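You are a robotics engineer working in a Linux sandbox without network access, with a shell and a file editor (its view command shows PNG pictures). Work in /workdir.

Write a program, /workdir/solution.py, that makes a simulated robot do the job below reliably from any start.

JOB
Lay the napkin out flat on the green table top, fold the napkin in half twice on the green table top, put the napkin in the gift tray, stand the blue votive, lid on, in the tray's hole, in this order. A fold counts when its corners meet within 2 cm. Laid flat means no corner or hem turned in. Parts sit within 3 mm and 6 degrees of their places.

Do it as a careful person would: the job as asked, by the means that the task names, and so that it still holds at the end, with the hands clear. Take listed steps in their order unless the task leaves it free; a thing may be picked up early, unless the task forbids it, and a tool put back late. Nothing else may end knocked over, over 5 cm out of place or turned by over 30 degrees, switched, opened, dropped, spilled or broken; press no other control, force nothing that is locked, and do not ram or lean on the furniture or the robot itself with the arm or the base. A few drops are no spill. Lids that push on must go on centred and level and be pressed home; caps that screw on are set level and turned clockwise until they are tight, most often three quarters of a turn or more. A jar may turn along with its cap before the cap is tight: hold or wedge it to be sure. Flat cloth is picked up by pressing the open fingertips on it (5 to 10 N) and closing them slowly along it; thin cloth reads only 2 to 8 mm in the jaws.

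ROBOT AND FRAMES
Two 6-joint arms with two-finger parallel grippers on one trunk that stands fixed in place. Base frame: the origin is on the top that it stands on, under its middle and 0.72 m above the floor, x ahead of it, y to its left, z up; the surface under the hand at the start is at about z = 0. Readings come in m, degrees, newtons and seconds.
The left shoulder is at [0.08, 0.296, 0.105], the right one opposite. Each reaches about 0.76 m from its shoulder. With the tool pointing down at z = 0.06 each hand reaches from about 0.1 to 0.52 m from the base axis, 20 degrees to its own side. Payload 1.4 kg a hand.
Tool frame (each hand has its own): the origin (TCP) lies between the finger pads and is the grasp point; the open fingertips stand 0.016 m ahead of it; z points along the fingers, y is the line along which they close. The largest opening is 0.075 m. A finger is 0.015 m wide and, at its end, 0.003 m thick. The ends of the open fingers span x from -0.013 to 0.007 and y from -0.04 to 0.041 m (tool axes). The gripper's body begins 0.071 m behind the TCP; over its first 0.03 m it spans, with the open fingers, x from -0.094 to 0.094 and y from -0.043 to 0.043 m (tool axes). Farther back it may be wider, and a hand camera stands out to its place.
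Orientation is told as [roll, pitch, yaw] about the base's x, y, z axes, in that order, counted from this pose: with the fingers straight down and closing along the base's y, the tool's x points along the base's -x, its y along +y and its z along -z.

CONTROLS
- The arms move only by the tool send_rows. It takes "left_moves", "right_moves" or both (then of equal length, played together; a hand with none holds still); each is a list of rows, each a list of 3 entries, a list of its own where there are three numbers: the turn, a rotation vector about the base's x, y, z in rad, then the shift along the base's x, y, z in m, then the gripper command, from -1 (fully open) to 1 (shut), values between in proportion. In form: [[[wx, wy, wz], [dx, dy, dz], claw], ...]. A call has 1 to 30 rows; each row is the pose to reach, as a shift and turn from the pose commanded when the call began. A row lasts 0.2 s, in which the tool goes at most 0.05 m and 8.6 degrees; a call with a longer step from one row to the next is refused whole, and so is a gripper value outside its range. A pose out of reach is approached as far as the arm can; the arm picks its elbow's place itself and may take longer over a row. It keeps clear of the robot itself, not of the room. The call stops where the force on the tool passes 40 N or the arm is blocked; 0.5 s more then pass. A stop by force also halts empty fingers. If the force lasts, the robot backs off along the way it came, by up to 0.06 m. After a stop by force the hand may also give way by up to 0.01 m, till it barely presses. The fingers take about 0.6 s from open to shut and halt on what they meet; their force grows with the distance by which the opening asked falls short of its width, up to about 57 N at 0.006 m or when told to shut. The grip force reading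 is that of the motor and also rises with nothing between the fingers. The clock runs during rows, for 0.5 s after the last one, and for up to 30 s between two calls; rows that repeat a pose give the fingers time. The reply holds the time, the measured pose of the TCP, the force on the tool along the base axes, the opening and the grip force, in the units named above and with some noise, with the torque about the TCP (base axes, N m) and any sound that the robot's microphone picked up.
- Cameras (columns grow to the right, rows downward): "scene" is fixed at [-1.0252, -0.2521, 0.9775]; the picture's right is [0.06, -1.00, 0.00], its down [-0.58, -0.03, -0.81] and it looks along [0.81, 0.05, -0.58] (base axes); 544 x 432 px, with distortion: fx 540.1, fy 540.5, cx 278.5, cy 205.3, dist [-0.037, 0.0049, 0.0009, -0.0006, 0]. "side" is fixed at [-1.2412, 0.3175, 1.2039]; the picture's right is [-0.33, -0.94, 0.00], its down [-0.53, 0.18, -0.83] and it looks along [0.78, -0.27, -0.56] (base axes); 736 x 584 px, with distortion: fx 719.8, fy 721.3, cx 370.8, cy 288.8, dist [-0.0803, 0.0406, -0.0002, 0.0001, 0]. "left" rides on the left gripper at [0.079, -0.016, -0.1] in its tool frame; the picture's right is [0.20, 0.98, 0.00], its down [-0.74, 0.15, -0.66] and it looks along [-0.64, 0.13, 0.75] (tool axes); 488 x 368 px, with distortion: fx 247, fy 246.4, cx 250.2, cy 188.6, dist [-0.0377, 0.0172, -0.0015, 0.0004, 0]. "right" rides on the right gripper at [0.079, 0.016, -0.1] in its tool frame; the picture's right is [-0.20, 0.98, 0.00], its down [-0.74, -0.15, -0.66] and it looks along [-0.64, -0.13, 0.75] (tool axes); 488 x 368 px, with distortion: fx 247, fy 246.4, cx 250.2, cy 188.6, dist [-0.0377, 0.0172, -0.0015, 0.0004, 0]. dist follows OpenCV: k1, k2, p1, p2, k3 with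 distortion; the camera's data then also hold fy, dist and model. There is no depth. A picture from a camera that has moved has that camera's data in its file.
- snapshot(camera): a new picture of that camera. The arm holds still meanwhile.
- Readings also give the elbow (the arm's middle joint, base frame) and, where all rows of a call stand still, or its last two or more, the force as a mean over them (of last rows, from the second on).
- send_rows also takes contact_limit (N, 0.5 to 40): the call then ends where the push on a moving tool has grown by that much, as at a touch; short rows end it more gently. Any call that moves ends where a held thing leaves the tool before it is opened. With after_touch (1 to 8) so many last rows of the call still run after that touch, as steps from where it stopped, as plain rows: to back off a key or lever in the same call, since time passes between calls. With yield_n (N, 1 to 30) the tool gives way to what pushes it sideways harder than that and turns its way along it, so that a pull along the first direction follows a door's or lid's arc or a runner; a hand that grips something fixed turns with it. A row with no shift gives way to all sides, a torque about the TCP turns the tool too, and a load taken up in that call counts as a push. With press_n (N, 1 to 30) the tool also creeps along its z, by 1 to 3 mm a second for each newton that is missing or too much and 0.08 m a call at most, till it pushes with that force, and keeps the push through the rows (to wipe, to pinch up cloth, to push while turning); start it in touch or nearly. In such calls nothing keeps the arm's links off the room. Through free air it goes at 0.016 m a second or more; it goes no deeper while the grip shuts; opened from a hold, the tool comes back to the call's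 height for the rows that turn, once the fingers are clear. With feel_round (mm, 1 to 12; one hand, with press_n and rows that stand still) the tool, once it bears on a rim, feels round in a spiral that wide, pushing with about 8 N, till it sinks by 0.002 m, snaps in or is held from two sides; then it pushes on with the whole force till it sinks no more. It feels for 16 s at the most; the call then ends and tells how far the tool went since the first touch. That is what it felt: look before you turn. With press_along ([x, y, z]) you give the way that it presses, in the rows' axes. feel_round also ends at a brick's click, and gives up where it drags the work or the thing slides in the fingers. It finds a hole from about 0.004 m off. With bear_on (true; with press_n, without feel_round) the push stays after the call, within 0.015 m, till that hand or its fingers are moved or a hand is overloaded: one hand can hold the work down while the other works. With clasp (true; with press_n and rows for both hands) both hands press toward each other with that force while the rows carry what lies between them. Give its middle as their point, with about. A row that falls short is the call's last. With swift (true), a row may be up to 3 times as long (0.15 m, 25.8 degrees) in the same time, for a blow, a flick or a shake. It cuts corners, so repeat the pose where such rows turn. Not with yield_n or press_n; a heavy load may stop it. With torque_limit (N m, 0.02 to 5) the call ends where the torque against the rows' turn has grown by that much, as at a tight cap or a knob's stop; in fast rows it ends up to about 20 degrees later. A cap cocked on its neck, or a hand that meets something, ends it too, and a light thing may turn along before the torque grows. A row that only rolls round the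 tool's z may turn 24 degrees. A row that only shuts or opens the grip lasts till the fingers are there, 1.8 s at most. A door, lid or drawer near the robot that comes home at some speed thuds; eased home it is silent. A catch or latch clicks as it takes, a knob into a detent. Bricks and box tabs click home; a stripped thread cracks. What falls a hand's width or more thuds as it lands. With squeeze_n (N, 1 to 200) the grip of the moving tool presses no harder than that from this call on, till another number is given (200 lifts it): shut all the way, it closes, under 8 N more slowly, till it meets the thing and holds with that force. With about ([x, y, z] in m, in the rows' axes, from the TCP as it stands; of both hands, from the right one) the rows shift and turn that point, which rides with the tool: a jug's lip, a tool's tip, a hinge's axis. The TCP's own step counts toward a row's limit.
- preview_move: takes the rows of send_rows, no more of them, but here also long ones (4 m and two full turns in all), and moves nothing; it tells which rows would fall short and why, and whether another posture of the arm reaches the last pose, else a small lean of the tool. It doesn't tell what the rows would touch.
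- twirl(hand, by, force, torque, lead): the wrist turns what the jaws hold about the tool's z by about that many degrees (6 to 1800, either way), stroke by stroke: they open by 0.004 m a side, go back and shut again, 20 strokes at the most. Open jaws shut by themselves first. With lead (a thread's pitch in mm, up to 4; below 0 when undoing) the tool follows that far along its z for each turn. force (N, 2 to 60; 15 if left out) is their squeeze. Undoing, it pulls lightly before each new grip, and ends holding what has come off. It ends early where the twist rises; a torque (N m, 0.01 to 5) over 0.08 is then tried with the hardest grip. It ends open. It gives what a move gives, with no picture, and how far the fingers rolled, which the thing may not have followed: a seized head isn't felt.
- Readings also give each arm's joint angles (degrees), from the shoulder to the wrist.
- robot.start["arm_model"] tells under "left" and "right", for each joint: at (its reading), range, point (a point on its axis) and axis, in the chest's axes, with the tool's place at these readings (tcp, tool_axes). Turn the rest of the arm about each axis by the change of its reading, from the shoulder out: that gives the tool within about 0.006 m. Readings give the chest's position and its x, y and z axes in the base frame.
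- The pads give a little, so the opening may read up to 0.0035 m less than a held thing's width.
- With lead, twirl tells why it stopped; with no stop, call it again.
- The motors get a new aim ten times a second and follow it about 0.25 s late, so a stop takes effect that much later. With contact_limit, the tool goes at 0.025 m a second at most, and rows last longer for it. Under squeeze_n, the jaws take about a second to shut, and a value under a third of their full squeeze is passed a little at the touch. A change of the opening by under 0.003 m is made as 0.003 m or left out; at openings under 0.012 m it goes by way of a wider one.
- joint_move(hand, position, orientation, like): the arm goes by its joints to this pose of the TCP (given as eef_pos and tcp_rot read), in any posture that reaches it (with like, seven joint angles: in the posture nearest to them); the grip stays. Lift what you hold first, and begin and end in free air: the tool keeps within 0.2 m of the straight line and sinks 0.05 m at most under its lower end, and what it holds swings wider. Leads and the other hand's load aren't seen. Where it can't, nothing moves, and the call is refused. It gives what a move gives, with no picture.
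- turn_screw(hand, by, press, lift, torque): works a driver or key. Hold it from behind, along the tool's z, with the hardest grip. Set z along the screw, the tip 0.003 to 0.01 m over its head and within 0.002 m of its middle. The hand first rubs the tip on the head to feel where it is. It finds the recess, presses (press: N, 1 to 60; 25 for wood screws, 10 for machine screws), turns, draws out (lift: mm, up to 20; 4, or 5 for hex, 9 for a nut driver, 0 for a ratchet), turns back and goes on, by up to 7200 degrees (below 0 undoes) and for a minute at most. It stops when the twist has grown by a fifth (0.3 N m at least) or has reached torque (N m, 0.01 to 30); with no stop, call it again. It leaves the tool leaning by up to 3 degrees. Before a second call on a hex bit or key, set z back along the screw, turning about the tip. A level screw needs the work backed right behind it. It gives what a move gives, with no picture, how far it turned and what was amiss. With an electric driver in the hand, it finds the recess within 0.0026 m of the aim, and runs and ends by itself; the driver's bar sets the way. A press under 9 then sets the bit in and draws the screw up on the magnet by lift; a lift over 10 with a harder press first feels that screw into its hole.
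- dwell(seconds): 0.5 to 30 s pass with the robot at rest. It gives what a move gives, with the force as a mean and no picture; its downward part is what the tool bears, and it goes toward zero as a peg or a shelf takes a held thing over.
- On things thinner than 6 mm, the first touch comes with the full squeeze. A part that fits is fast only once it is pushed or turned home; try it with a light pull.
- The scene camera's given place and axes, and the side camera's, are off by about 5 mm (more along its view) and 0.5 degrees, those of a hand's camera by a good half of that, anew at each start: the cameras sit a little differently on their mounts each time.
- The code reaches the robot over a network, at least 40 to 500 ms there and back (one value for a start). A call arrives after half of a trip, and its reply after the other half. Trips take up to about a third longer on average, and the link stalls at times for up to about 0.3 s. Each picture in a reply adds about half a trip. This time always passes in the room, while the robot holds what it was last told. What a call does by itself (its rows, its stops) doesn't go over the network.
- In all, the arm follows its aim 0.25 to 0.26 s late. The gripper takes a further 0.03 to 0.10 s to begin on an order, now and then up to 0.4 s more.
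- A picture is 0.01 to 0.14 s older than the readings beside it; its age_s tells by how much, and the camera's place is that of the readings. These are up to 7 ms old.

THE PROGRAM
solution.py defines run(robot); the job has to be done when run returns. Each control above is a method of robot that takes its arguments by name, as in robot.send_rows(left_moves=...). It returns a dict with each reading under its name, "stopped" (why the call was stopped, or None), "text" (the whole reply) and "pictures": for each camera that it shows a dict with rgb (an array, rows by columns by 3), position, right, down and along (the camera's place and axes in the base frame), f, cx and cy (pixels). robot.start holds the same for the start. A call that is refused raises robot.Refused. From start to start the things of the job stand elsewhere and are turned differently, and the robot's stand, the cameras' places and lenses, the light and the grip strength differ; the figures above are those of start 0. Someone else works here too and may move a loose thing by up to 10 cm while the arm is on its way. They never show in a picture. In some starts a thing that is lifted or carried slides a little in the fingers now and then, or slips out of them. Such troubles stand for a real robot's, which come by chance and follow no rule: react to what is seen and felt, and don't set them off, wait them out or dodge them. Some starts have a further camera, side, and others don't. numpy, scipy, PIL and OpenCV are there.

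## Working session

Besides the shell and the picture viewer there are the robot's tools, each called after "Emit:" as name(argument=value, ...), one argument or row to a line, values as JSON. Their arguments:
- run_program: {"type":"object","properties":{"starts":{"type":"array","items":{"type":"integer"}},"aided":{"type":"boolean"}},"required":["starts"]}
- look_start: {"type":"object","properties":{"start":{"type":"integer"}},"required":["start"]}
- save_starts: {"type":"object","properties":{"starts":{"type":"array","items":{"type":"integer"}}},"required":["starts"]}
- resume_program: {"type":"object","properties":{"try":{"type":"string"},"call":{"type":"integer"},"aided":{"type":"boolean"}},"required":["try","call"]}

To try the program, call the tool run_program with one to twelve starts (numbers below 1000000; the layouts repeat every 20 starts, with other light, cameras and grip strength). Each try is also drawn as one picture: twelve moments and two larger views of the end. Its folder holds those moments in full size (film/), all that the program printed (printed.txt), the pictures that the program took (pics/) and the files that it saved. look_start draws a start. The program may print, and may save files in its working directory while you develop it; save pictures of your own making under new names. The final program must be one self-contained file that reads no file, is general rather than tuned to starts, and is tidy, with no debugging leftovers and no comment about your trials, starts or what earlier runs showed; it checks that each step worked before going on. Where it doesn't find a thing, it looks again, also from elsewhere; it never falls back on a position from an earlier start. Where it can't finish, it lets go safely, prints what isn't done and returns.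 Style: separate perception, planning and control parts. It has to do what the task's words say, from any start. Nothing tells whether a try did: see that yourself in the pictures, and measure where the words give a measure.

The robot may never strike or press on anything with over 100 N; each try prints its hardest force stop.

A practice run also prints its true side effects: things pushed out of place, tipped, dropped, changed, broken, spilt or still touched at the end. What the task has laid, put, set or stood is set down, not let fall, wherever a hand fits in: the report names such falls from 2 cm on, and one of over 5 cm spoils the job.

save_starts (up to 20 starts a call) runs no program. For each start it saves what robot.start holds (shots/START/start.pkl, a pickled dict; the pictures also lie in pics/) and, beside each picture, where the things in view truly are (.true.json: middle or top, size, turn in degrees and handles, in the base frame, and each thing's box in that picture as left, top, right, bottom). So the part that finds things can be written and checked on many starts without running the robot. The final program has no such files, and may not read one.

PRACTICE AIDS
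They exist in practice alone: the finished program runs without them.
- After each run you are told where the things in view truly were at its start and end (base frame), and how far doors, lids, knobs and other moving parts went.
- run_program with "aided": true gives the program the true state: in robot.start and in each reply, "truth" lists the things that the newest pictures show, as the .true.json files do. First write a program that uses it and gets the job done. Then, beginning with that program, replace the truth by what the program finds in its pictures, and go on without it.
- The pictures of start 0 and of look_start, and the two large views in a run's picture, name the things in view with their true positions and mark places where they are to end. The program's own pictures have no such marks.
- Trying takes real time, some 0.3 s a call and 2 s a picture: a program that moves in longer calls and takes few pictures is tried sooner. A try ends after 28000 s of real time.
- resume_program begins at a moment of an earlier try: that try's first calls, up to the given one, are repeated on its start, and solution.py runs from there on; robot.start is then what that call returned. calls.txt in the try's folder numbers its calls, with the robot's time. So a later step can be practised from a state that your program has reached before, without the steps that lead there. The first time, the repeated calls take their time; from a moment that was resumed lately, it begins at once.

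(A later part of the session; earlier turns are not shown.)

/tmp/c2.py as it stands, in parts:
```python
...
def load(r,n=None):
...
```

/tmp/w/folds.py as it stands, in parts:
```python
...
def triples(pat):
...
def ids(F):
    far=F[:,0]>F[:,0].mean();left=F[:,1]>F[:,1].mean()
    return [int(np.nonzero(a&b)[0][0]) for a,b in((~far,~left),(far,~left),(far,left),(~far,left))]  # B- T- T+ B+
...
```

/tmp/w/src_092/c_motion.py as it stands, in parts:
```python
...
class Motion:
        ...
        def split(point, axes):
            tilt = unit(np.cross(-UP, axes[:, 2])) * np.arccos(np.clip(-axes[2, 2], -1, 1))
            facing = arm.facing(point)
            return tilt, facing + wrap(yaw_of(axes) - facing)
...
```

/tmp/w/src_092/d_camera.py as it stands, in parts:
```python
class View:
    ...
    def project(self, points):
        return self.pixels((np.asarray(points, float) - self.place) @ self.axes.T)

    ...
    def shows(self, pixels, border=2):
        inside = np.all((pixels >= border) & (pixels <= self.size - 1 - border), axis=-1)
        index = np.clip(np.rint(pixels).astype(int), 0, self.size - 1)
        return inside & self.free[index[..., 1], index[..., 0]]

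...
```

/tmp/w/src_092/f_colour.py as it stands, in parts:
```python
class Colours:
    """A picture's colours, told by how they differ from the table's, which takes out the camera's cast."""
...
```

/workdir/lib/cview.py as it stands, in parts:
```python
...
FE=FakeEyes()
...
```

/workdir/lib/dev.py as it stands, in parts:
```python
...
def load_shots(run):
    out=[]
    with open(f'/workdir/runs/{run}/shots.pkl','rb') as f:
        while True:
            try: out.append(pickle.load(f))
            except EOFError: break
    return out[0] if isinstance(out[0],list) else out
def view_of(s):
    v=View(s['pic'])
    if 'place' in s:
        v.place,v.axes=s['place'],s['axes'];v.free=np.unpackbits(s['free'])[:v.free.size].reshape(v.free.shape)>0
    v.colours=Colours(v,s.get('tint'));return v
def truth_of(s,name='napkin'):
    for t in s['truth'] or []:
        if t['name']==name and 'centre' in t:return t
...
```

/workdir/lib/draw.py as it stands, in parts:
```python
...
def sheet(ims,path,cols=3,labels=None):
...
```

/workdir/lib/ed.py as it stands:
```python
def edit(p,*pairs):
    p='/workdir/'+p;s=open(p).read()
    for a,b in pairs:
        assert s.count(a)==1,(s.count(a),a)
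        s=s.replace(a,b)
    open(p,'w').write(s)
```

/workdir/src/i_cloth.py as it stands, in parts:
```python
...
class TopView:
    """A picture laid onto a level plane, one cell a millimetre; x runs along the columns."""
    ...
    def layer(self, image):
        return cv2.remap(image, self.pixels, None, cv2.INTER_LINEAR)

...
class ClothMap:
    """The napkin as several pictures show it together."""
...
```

```bash
cd /workdir; python3 - <<'E'
import sys;sys.path.insert(0,'lib')
from dev import *
S=load_shots('093_start160')
for s in (S[-1],):
    print(s['tag'],s['cam']);print(truth_of(s))
E
```

```text
findt right
{'name': 'napkin', 'centre': [0.235, -0.69, 0.01], 'corners': [[0.153, -0.74, 0.019], [0.295, -0.777, 0.016], [0.304, -0.614, 0.023], [0.151, -0.623, 0.013]], 'top_z': 0.042, 'own_corners': [[0.298, -0.633, 0.022], [0.309, -0.631, 0.042], [0.306, -0.616, 0.033], [0.302, -0.627, 0.026]], 'lies_open': 0.26}
```

```bash
cd /workdir; timeout 500 python3 lib/sv.py 093 164,161 6 0.62
```

```text
(no output)
```

View /workdir/view/a.png

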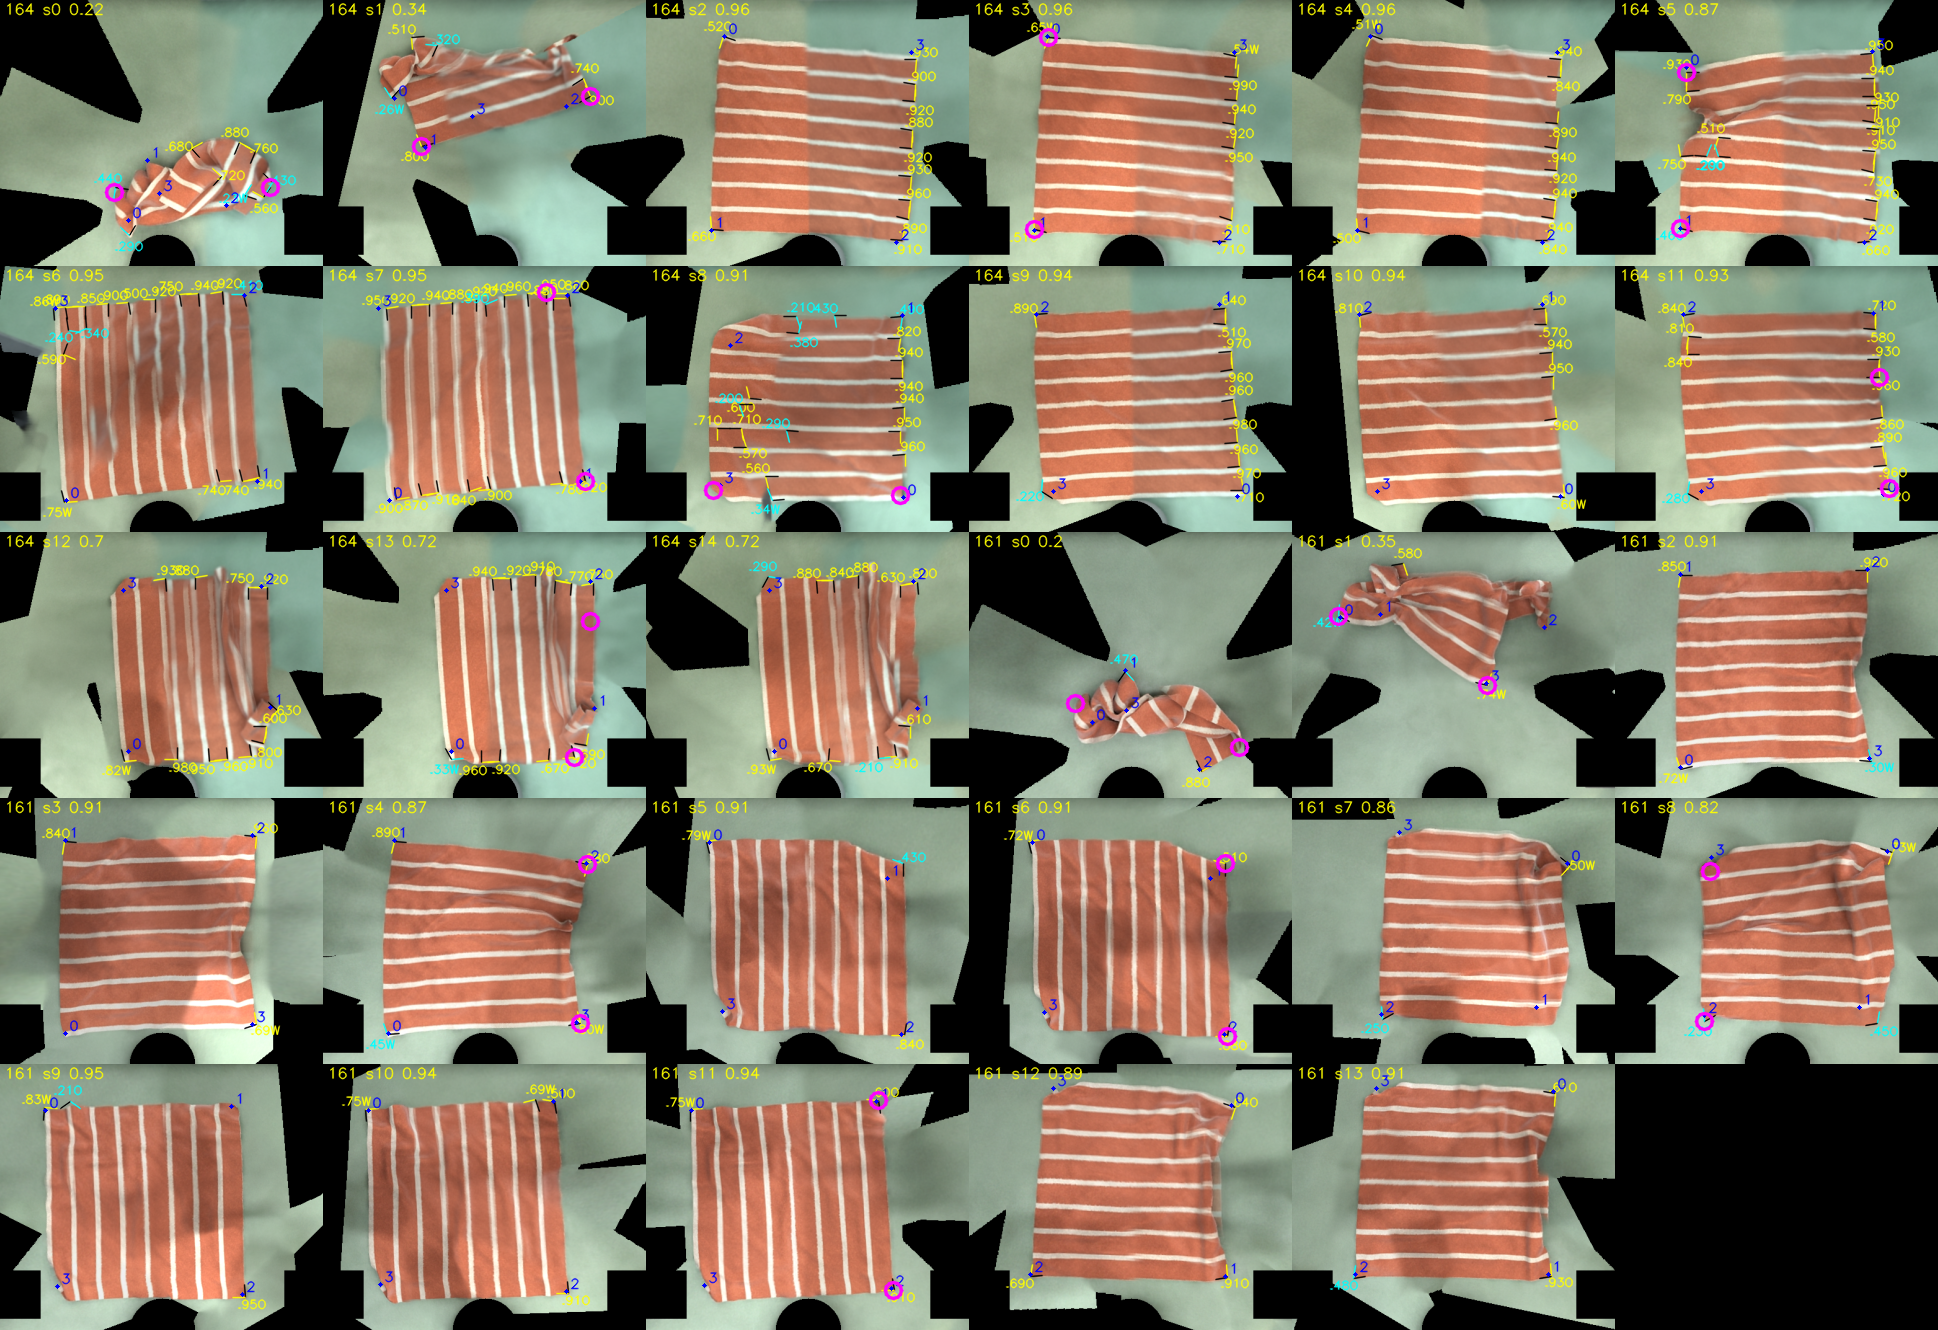

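```bash
cd /workdir; cat src/f_colour.py src/h_eyes.py; cat lib/dev.py; python3 - <<'E'
import sys;sys.path.insert(0,'lib')
from dev import *
S=load_shots('093_start164')
ims=[]
for s in S:
    if s['cam']=='right' and s['tag'] in('s0','s2','s6','s7'):ims.append(s['pic']['rgb'])
ims=ims[:6]
for s in S[:3]:ims.append(cv2.resize(s['pic']['rgb'],(488,368)))
ims+=[0*ims[0]]*(-len(ims)%3)
cv2.imwrite('view/a.png',np.vstack([np.hstack(ims[i:i+3]) for i in range(0,len(ims),3)])[...,::-1])
print(pickle.load(open('runs/093_start164/calib.pkl','rb'))[0])
E
```

```text
class Colours:
    """A picture's colours, told by how they differ from the table's, which takes out the camera's cast."""

    def __init__(self, view, tint=None):
        smooth = cv2.GaussianBlur(view.rgb.astype(np.float32), (0, 0), 0.9)
        log = np.log(smooth + 6.0)
        chroma = np.dstack([log[..., 0] - log[..., 1], log[..., 2] - log[..., 1]])
        self.light, self.brightest = smooth[..., 1], smooth.max(2)
        sample = chroma[view.free & (self.light > 45) & (self.brightest < 245)][::7]
        self.tint = self._table_tint(sample, tint)
        self.red, self.blue = np.moveaxis(chroma - self.tint, 2, 0)
        self.off_table = np.hypot(self.red, 0.6 * self.blue)
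        self.orange = (self.red > 0.5) & (self.blue > -0.45 * self.red)
        self.table = (cv2.GaussianBlur(self.off_table, (0, 0), 0.8) < 0.085) & (self.light > 25)

    @staticmethod
    def _table_tint(sample, expected):
        """The greenest of the frequent colours, near the expected one where that is given."""
        counts, a, b = np.histogram2d(*sample.T, bins=60, range=[[-0.7, 0.2]] * 2)
        cells = np.dstack(np.meshgrid(a[:-1], b[:-1], indexing="ij")) + 0.0075
        counts = ndimage.gaussian_filter(counts, 1.2)
        peaks = (counts == ndimage.maximum_filter(counts, 5)) & (counts > max(0.06 * counts.max(), 8))
        if expected is not None:
            peaks &= np.linalg.norm(cells - expected, axis=2) < 0.11
            if not peaks.any():
                return expected
        tint = cells[peaks][np.argmin(cells[peaks] @ [1.0, 0.5])]
        for _ in range(3):
            tint = sample[np.linalg.norm(sample - tint, axis=1) < 0.05].mean(0)
        return tint.astype(np.float32)


def sample_at(image, pixels):
    return ndimage.map_coordinates(image, np.moveaxis(pixels, -1, 0)[::-1], order=1, mode="nearest")


def largest_part(mask):
    labels, count = ndimage.label(mask)
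    return labels == 1 + np.argmax(np.bincount(labels.ravel(), minlength=2)[1:]) if count else mask


def half_way(profiles, steps):
    """Where each profile crosses the level half way between its two ends."""
    first, last = profiles[:, :3].mean(1, keepdims=True), profiles[:, -3:].mean(1, keepdims=True)
    share = np.clip(((profiles - first) / (last - first + 1e-9) - 0.5) * 2.5 + 0.5, 0, 1)
    return steps[-1] + (steps[1] - steps[0]) * (0.5 - share.sum(1))


def table_borders(view, colours):
    """Straight pieces of the table's outline, as pairs of rays in the camera's axes and a length
    in pixels. Seen from above, the table lies to the left of each."""
    mask = cv2.morphologyEx(colours.table.astype(np.uint8), cv2.MORPH_OPEN, np.ones((5, 5), np.uint8))
    usable = ndimage.binary_erosion(view.free, iterations=5)
    steps, found = np.arange(-5, 5.1, 0.5), []
    for contour in cv2.findContours(mask, cv2.RETR_EXTERNAL, cv2.CHAIN_APPROX_NONE)[0]:
        if len(contour) < 120:
            continue
        pixels = contour[:, 0].astype(float)
        flat = (view.rays(pixels) @ view.axes.T)[:, :2] * view.lens[0, 0]
        vertices = cv2.approxPolyDP(flat.astype(np.float32), 3.0, True)[:, 0]
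        index = np.sort([np.argmin(np.abs(flat - v).sum(1)) for v in vertices])
        for a, b in zip(index, np.r_[index[1:], index[0] + len(pixels)]):
            piece = pixels[np.arange(a + 4, b - 3) % len(pixels)]
            piece = piece[usable[piece[:, 1].astype(int), piece[:, 0].astype(int)]]
            if len(piece) < 35:
                continue
            along = unit(piece[-1] - piece[0])
            outward = np.array([-along[1], along[0]])
            profiles = sample_at(colours.off_table, piece[:, None] + steps[:, None] * outward)
            points = (view.rays(piece + half_way(profiles, steps)[:, None] * outward) @ view.axes.T)[:, :2]
            line = cv2.fitLine(points.astype(np.float32) * view.lens[0, 0], cv2.DIST_L1, 0, 0.01, 0.01)[:, 0]
            direction, middle = line[:2] * np.sign(line[:2] @ along), line[2:] / view.lens[0, 0]
            aside = (points - middle) @ [-direction[1], direction[0]] * view.lens[0, 0]
            if np.median(np.abs(aside)) < 0.5:
                ends = middle + np.percentile((points - middle) @ direction, [12, 88])[:, None] * direction
                found.append((np.c_[ends, np.ones(2)], len(piece)))
    return found


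def table_extent(view, colours):
    """Lowest and highest x and y of the table top, as far as the picture shows it."""
    xs, ys = np.arange(-0.4, 1.0, 0.005), np.arange(-1.5, 1.5, 0.005)
    pixels = view.project(np.dstack(np.meshgrid(xs, ys, [0.0], indexing="ij")))
    green = (sample_at(colours.table.astype(np.float32), pixels) > 0.5) & view.shows(pixels)
    extent = []
    for values, cover in ((xs, green.sum(1)), (ys, green.sum(0))):
        inside = cover > 0.2 * cover.max()
        inside &= largest_part(ndimage.binary_dilation(inside, iterations=30 if values is ys else 2))
        extent += [values[inside].min(), values[inside].max()]
    return np.array(extent)


def fingertip_pixel(colours, expected, pointing):
    """The end of a finger that is seen against the table, near where it is expected."""
    along, across = np.meshgrid(np.arange(-22, 14, 0.5), np.arange(-16, 16.1, 0.5), indexing="ij")
    pixels = expected + along[..., None] * pointing + across[..., None] * [-pointing[1], pointing[0]]
    behind = sample_at(colours.table.astype(np.float32), pixels) > 0.5
    if behind[along > 8].mean() < 0.97 or behind[np.abs(across) > 14].mean() < 0.6:
        return None
    light = sample_at(colours.light, pixels)
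    level = np.median(light[behind])
    finger_level = np.percentile(light[along < -14], 15)
    if finger_level > 0.75 * level:
        return None
    finger = largest_part(light < (level + finger_level) / 2)
    end = along[finger].max()
    return pixels[finger & (along > end - 2.5)].mean(0) if -12 < end < 10 else None
class Eyes:
    """Takes pictures and hands them on with true camera poses, colours and the robot masked out."""

    def __init__(self, motion, start):
        self.motion = motion
        self.tints = {}
        self.scene = self._prepare("scene", start["pictures"]["scene"])
        extent = table_extent(self.scene, self.scene.colours)
        self.room = Room(extent[1] - 0.02, [arm.chain.foot for arm in motion.arms.values()])
        self.cameras = {}
        for hand, arm in motion.arms.items():
            arm.room = self.room
            self.cameras[hand] = HandCamera(View(start["pictures"][hand]), *arm.chain.pose(motion.read_joints(hand)))
        self.calibration = Calibration(motion.arms, self.cameras, extent)
        for hand in HANDS:
            self._prepare(hand, start["pictures"][hand])

    def _prepare(self, camera, picture):
        view, motion = View(picture), self.motion
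        if camera in HANDS:
            opening = float(motion.reading(camera, "opening"))
            view.free = self.cameras[camera].free_pixels(opening)
        view.colours = Colours(view, self.tints.get(camera, self.tints.get("scene")))
        self.tints[camera] = view.colours.tint
        if camera in HANDS:
            q = self.calibration.joints_of(camera, motion.read_joints(camera), view)
            self.calibration.add_picture(camera, q, opening, view, view.colours)
            if len(self.calibration.sightings) > 2:
                self.room.table_back = self.calibration.extent[1]
        for hand, arm in motion.arms.items():
            seen = arm.chain.ball_link < (3 if hand == camera else 6)
            view.cover_balls(arm.chain.state(motion.joints(hand), arm.base)[4][seen], arm.chain.ball_radius[seen])
        return view

    def picture(self, camera):
        return self._prepare(camera, self.motion.robot.snapshot(camera=camera)["pictures"][camera])

    def look(self, targets, **wishes):
        """Takes each hand to where it sees its targets well, and returns their views."""
        motion = self.motion
        postures = {h: motion.aimed_joints(h) for h in HANDS}
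        for hand, points in targets.items():
            neighbour = motion.arms[OTHER[hand]].balls(postures[OTHER[hand]])
            postures[hand] = best_lookout(motion.arms[hand], self.cameras[hand], points, motion.joints(hand), neighbour, **wishes)
        motion.travel({h: postures[h] for h in targets}, FULL_OPENING)
        return [self.picture(h) for h in targets]

    def open_table(self, points, eye):
        """Which points lie on the table, and are not hidden from `eye` by the mast or the arms' feet."""
        x, y = points[..., 0], points[..., 1]
        x0, x1, y0, y1 = self.calibration.extent
        free = (x > x0 + 0.005) & (x < x1 - 0.005) & (y > y0 + 0.005) & (y < y1 - 0.005)
        for arm in self.motion.arms.values():
            free &= (np.abs(x - arm.chain.foot[0]) > 0.039) | (np.abs(y - arm.chain.foot[1]) > 0.104)
        for z in (0.0, 0.02, 0.04):
            shadow = eye[:2] * z / (z - eye[2])
            free &= np.hypot(x - shadow[0], y - shadow[1]) > (Room.MAST_FOOT_RADIUS + 0.003) * eye[2] / (eye[2] - z)
        return free
import pickle, glob, numpy as np, builtins, time, copy
for f in sorted(glob.glob('/workdir/src/[a-y]_*.py')): exec(compile(open(f).read(),f,'exec'))
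np.set_printoptions(precision=3,suppress=True,linewidth=170)
S0=pickle.load(open('/workdir/shots/0/start.pkl','rb'));MODEL=S0['arm_model']
R=np.radians
def log(*a,**k):
    with open('log.txt','a') as f: builtins.print(*a,file=f,**k)
def slim(r): return {k:v for k,v in r.items() if k not in('pictures','text','arm_model','truth')}
class DevEyes(Eyes):
    """saves every prepared view"""
    def __init__(s,m,start): s.shots=[];s.tag='start';s.truth=start.get('truth');super().__init__(m,start)
    def picture(s,c):
        r=s.motion.robot.snapshot(camera=c);s.truth=r.get('truth');return s._prepare(c,r['pictures'][c])
    def _prepare(s,c,p):
        v=super()._prepare(c,p)
        rec=dict(cam=c,tag=s.tag,pic=p,truth=s.truth,state=slim(s.motion.reply),place=v.place,axes=v.axes,free=np.packbits(v.free),tint=v.colours.tint)
        with open('shots.pkl','ab') as f: pickle.dump(rec,f)
        v.index=len(s.shots);s.shots.append(1);return v
    def nap(s):
        for t in s.truth or []:
            if t['name']=='napkin':return t
def load_shots(run):
    out=[]
    with open(f'/workdir/runs/{run}/shots.pkl','rb') as f:
        while True:
            try: out.append(pickle.load(f))
            except EOFError: break
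    return out[0] if isinstance(out[0],list) else out
def view_of(s):
    v=View(s['pic'])
    if 'place' in s:
        v.place,v.axes=s['place'],s['axes'];v.free=np.unpackbits(s['free'])[:v.free.size].reshape(v.free.shape)>0
    v.colours=Colours(v,s.get('tint'));return v
def truth_of(s,name='napkin'):
    for t in s['truth'] or []:
        if t['name']==name and 'centre' in t:return t
def say(m,h,tag=''):
    L=m.reply;log(tag,h,L['clock'],'aim',m.aim(h)[0],'tip',m.tip(h)[0],'F',L[h+'_force'],'open',L[h+'_opening'],L[h+'_gripper_force'],(L['stopped'] or '')[:70])
{'scene': array([-0.114, -0.172], dtype=float32), 'left': array([-0.108, -0.173], dtype=float32), 'right': array([-0.115, -0.172], dtype=float32)}
```

View /workdir/view/a.png

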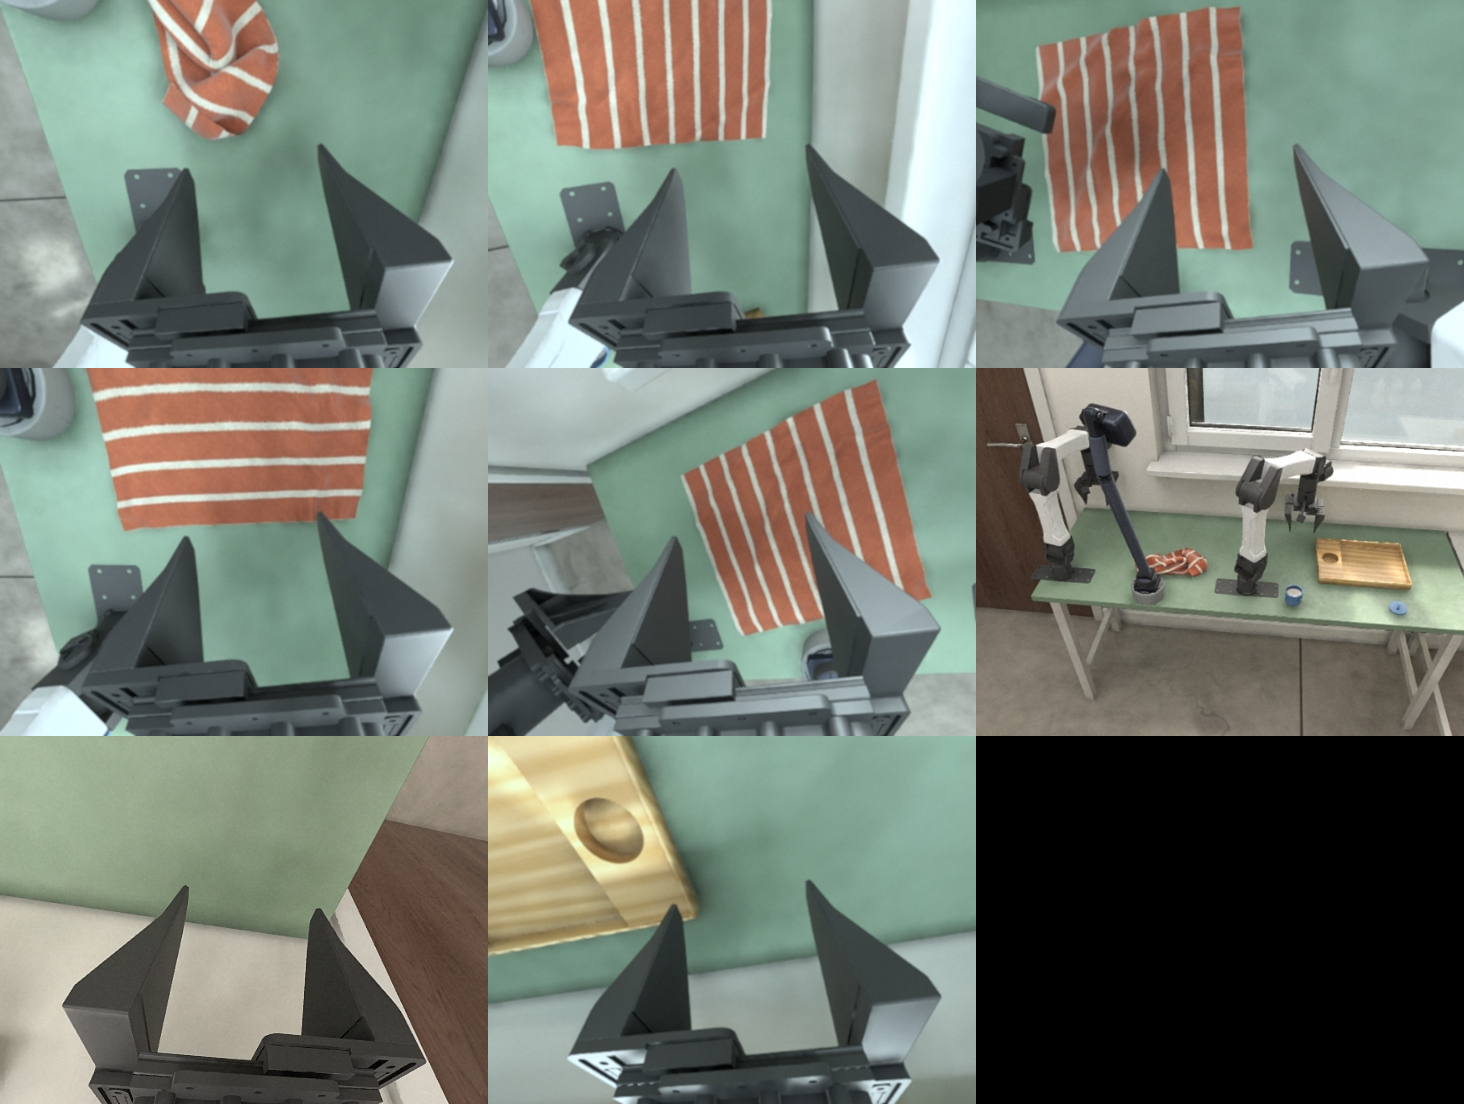

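```bash
cd /workdir; cat > /tmp/w/tints.py <<'E'
import sys;sys.path.insert(0,'lib')
from dev import *
seen=set()
for d in sorted(glob.glob('runs/0[5-9]*_start1??')):
    n=d.split('start')[1]
    if n in seen:continue
    try:
        f=open(d+'/shots.pkl','rb');S=[pickle.load(f) for _ in range(3)]
    except Exception:continue
    if S[0]['cam']!='scene' or S[0]['state']['clock']>0:continue
    seen.add(n);o=[]
    for s in S:
        v=view_of(s);o.append(Colours(v,None).tint)
    if max(np.linalg.norm(o[k]-o[0]) for k in(1,2))>.08:print(n,o[0],o[1]-o[0],o[2]-o[0],'used',S[1]['tint']-o[0],S[2]['tint']-o[0])
print(len(seen))
E
timeout 500 python3 /tmp/w/tints.py
```

```text
123 [-0.166 -0.143] [ 0.074 -0.05 ] [ 0.062 -0.019] used [ 0.074 -0.05 ] [ 0.062 -0.019]
131 [-0.056 -0.228] [-0.029  0.034] [-0.077  0.059] used [-0.029  0.034] [-0.077  0.059]
137 [-0.101 -0.162] [ 0.067 -0.047] [ 0.007 -0.026] used [ 0.067 -0.047] [ 0.007 -0.026]
149 [-0.082 -0.186] [-0.017  0.015] [-0.07   0.041] used [-0.017  0.015] [-0.07   0.041]
162 [ 0.024 -0.215] [-0.123  0.069] [-0.092  0.056] used [0.    0.001] [-0.092  0.056]
164 [-0.115 -0.172] [ 0.009 -0.007] [-0.117  0.064] used [ 0.009 -0.007] [0. 0.]
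169 [-0.077 -0.204] [-0.043  0.072] [-0.01   0.017] used [-0.043  0.072] [-0.01   0.017]
171 [-0.069 -0.187] [ 0.012 -0.02 ] [-0.077  0.028] used [ 0.012 -0.02 ] [-0.077  0.028]
53
```

```bash
cd /workdir; timeout 500 python3 lib/sv.py 093 162,168,170 6 0.55
```

```text
(no output)
```

View /workdir/view/a.png

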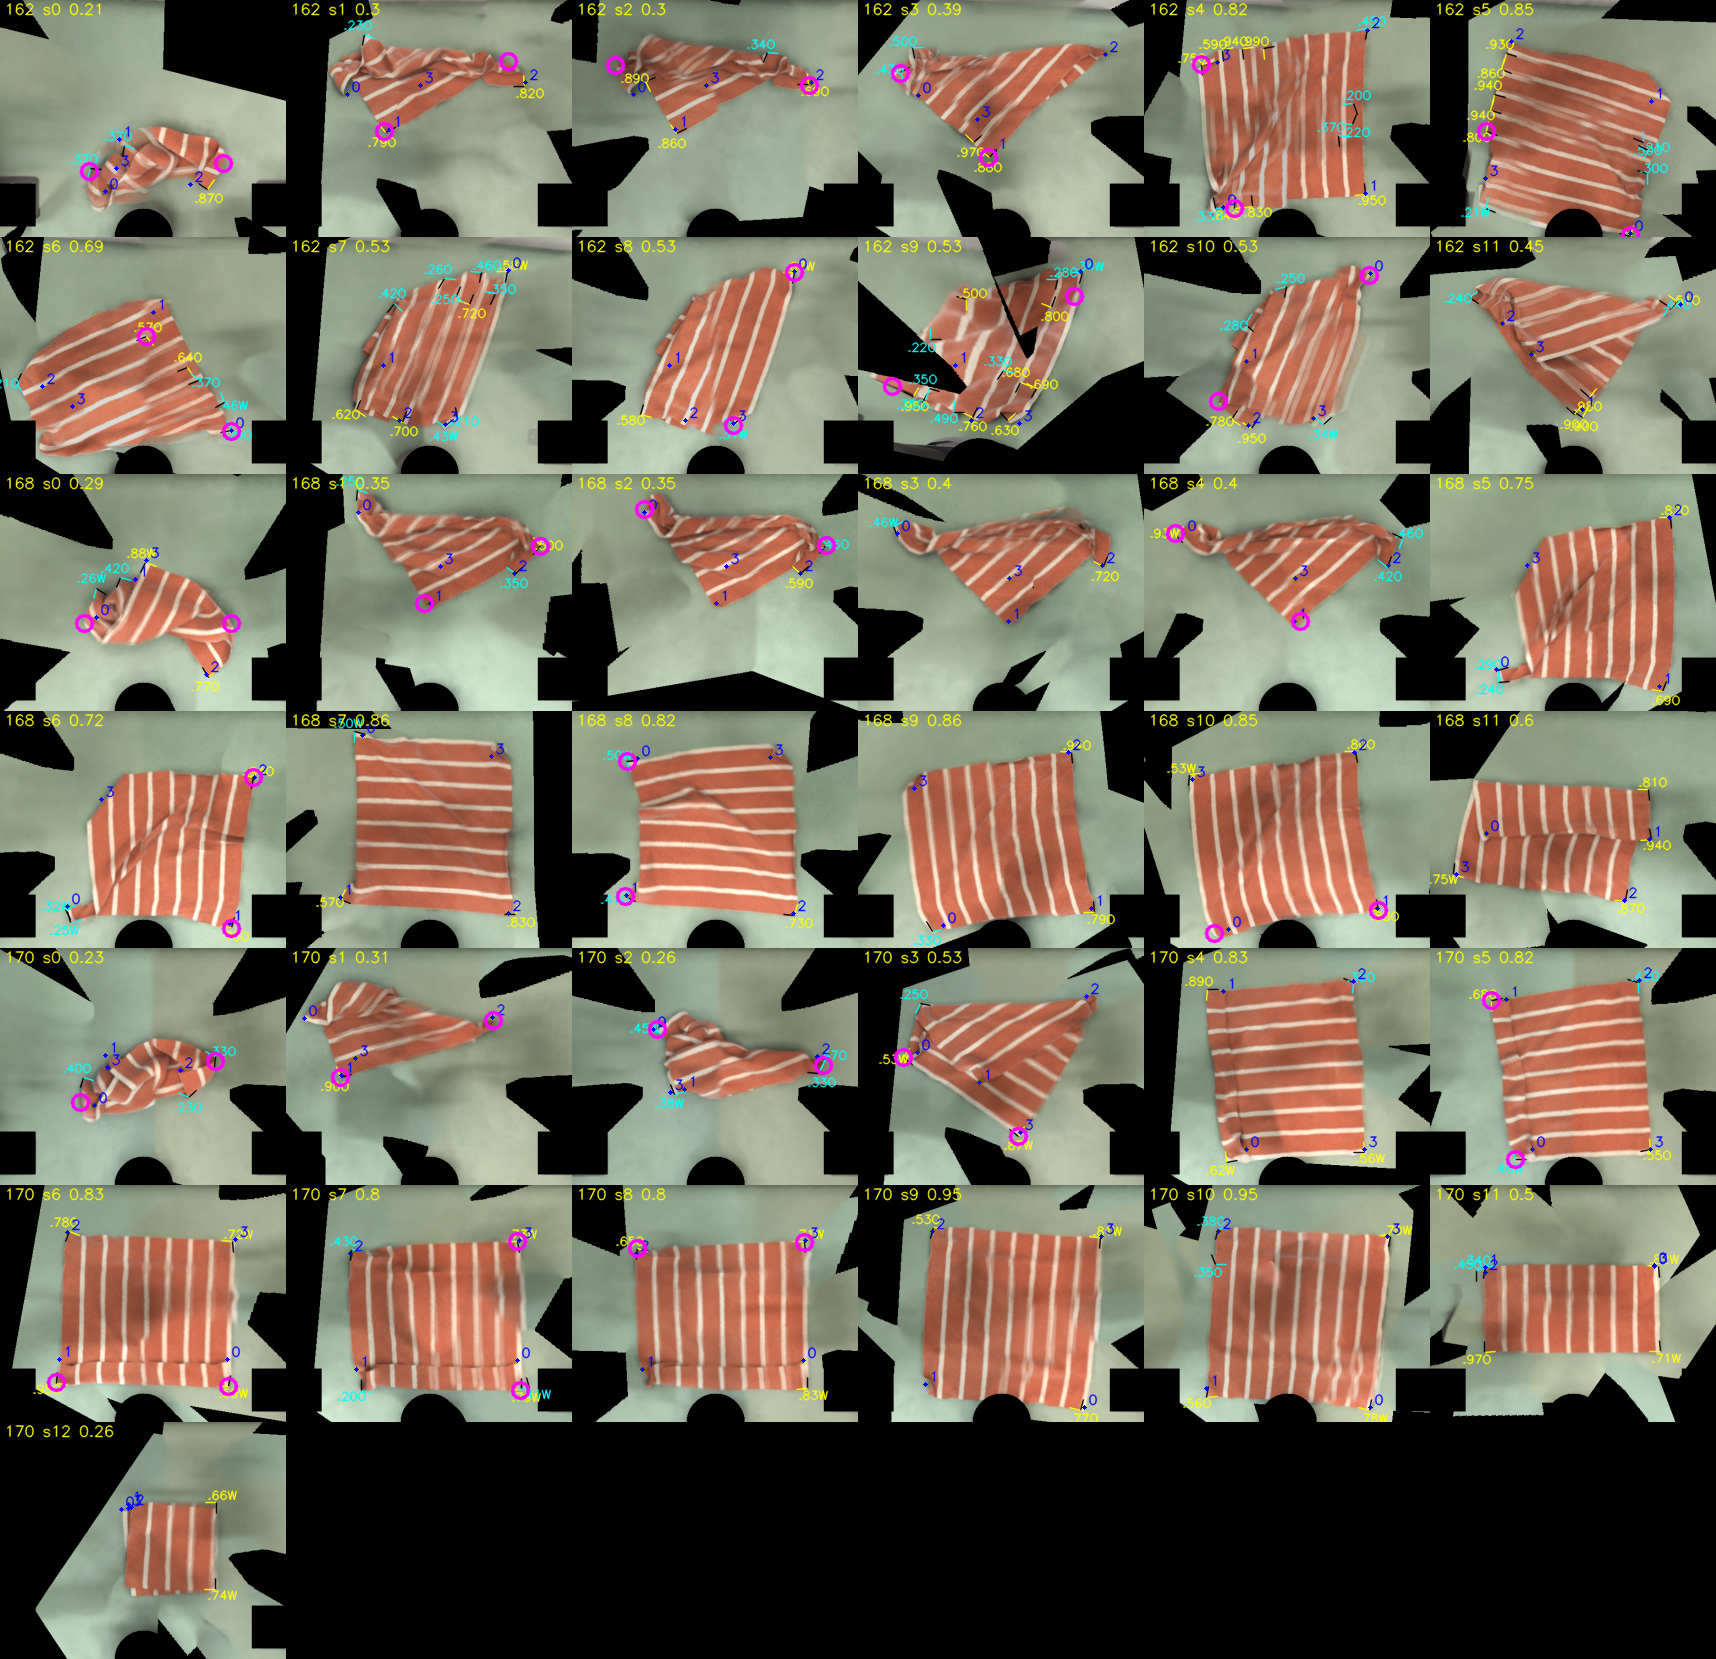

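```bash
cd /workdir; cp -r src /tmp/w/src_093; python3 - <<'E'
import sys;sys.path.insert(0,'lib')
from ed import edit
edit('src/f_colour.py',
('def __init__(self, view, tint=None):','def __init__(self, view, tint=None, leeway=0.11):'),
('self._table_tint(sample, tint)','self._table_tint(sample, tint, leeway)'),
('def _table_tint(sample, expected):','def _table_tint(sample, expected, leeway):'),
('axis=2) < 0.11','axis=2) < leeway'))
edit('src/h_eyes.py',
('Colours(view, self.tints.get(camera, self.tints.get("scene")))','Colours(view, self.tints[camera]) if camera in self.tints else Colours(view, self.tints.get("scene"), 0.25)'))
E
cat > /tmp/w/strips.py <<'E'
import sys;sys.path.insert(0,'/workdir/lib');sys.path.insert(0,'/tmp/w')
from sv import *
from folds import triples,ids
out=[]
for name,fs in triples('runs/0(8[1-9]|9)'):
    I=None;S=None
    for A,B,ls,tag,tag0 in fs:
        first=cdist(A[:,:2],A[:,:2]).max()>400
        if first:I=ids(A)
        if I is None:continue
        S=S or load_shots(name)
        pick=lambda t:[s for s in S if s['tag']==t and s['cam']!='scene']
        rec=dict(name=name,fold=1 if first else 2,true=B[I]/1000,before=A[I]/1000,shots=pick(tag),shots0=pick(tag0) if first else None)
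        if not first:
            k=[i for i,s in enumerate(S) if s['tag']==tag0][-1];rec['close']=[s for s in S[k+1:k+3] if s['tag']=='close']
        out.append(rec)
pickle.dump(out,open('/tmp/w/folds.pkl','wb'));print(len(out))
E
timeout 550 python3 /tmp/w/strips.py; ls -la /tmp/w/folds.pkl
cat > /tmp/w/fv.py <<'E'
import sys;sys.path.insert(0,'/workdir/lib')
from sv import *
D=pickle.load(open('/tmp/w/folds.pkl','rb'))
def the_map(r,key='shots'):
    M=ClothMap([.2,0],(.26,.3),FE.open_table)
    for s in r[key]:M.add(view_of(s))
    return M
def crop(v,c,Q,sc=3,reach=.045):
    t=TopView(v,c,reach,.003);im=cv2.resize(t.layer(v.rgb),None,fx=sc,fy=sc,interpolation=cv2.INTER_CUBIC)
    im=np.ascontiguousarray(im.transpose(1,0,2)[::-1,::-1]);N=im.shape[0]
    for p,n in zip(Q,('B-','T-','T+','B+')):
        g=v.place+(p-v.place)*(v.place[2]-.003)/(v.place[2]-p[2]);q=((g[:2]-t.origin)/t.CELL+.5)*sc;u=(int(N-q[1]),int(N-q[0]))
        cv2.circle(im,u,2,(0,0,255) if n[0]=='T' else (0,0,0),-1)
    return im
if __name__=='__main__':
    ims=[];lab=[]
    for r in D:
        if r['fold']!=1 or not r['name'].startswith(('087','093','083_start133','081_start123')):continue
        V=[view_of(s) for s in r['shots']]
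        for i in (2,1):
            c=r['true'][i];v=min((v for v in V if v.shows(v.project(c[None]))[0]),key=lambda v:np.linalg.norm(v.place-c))
            ims.append(crop(v,c,r['true']));lab.append(r['name'][-3:]+' %.0f'%(100*np.linalg.norm(v.place-c)))
    sheet(ims,'/workdir/view/a.png',6,lab)
E
timeout 300 python3 /tmp/w/fv.py
```

```text
37
-rw-r--r-- 1 agent agent 110560600 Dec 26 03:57 /tmp/w/folds.pkl
```

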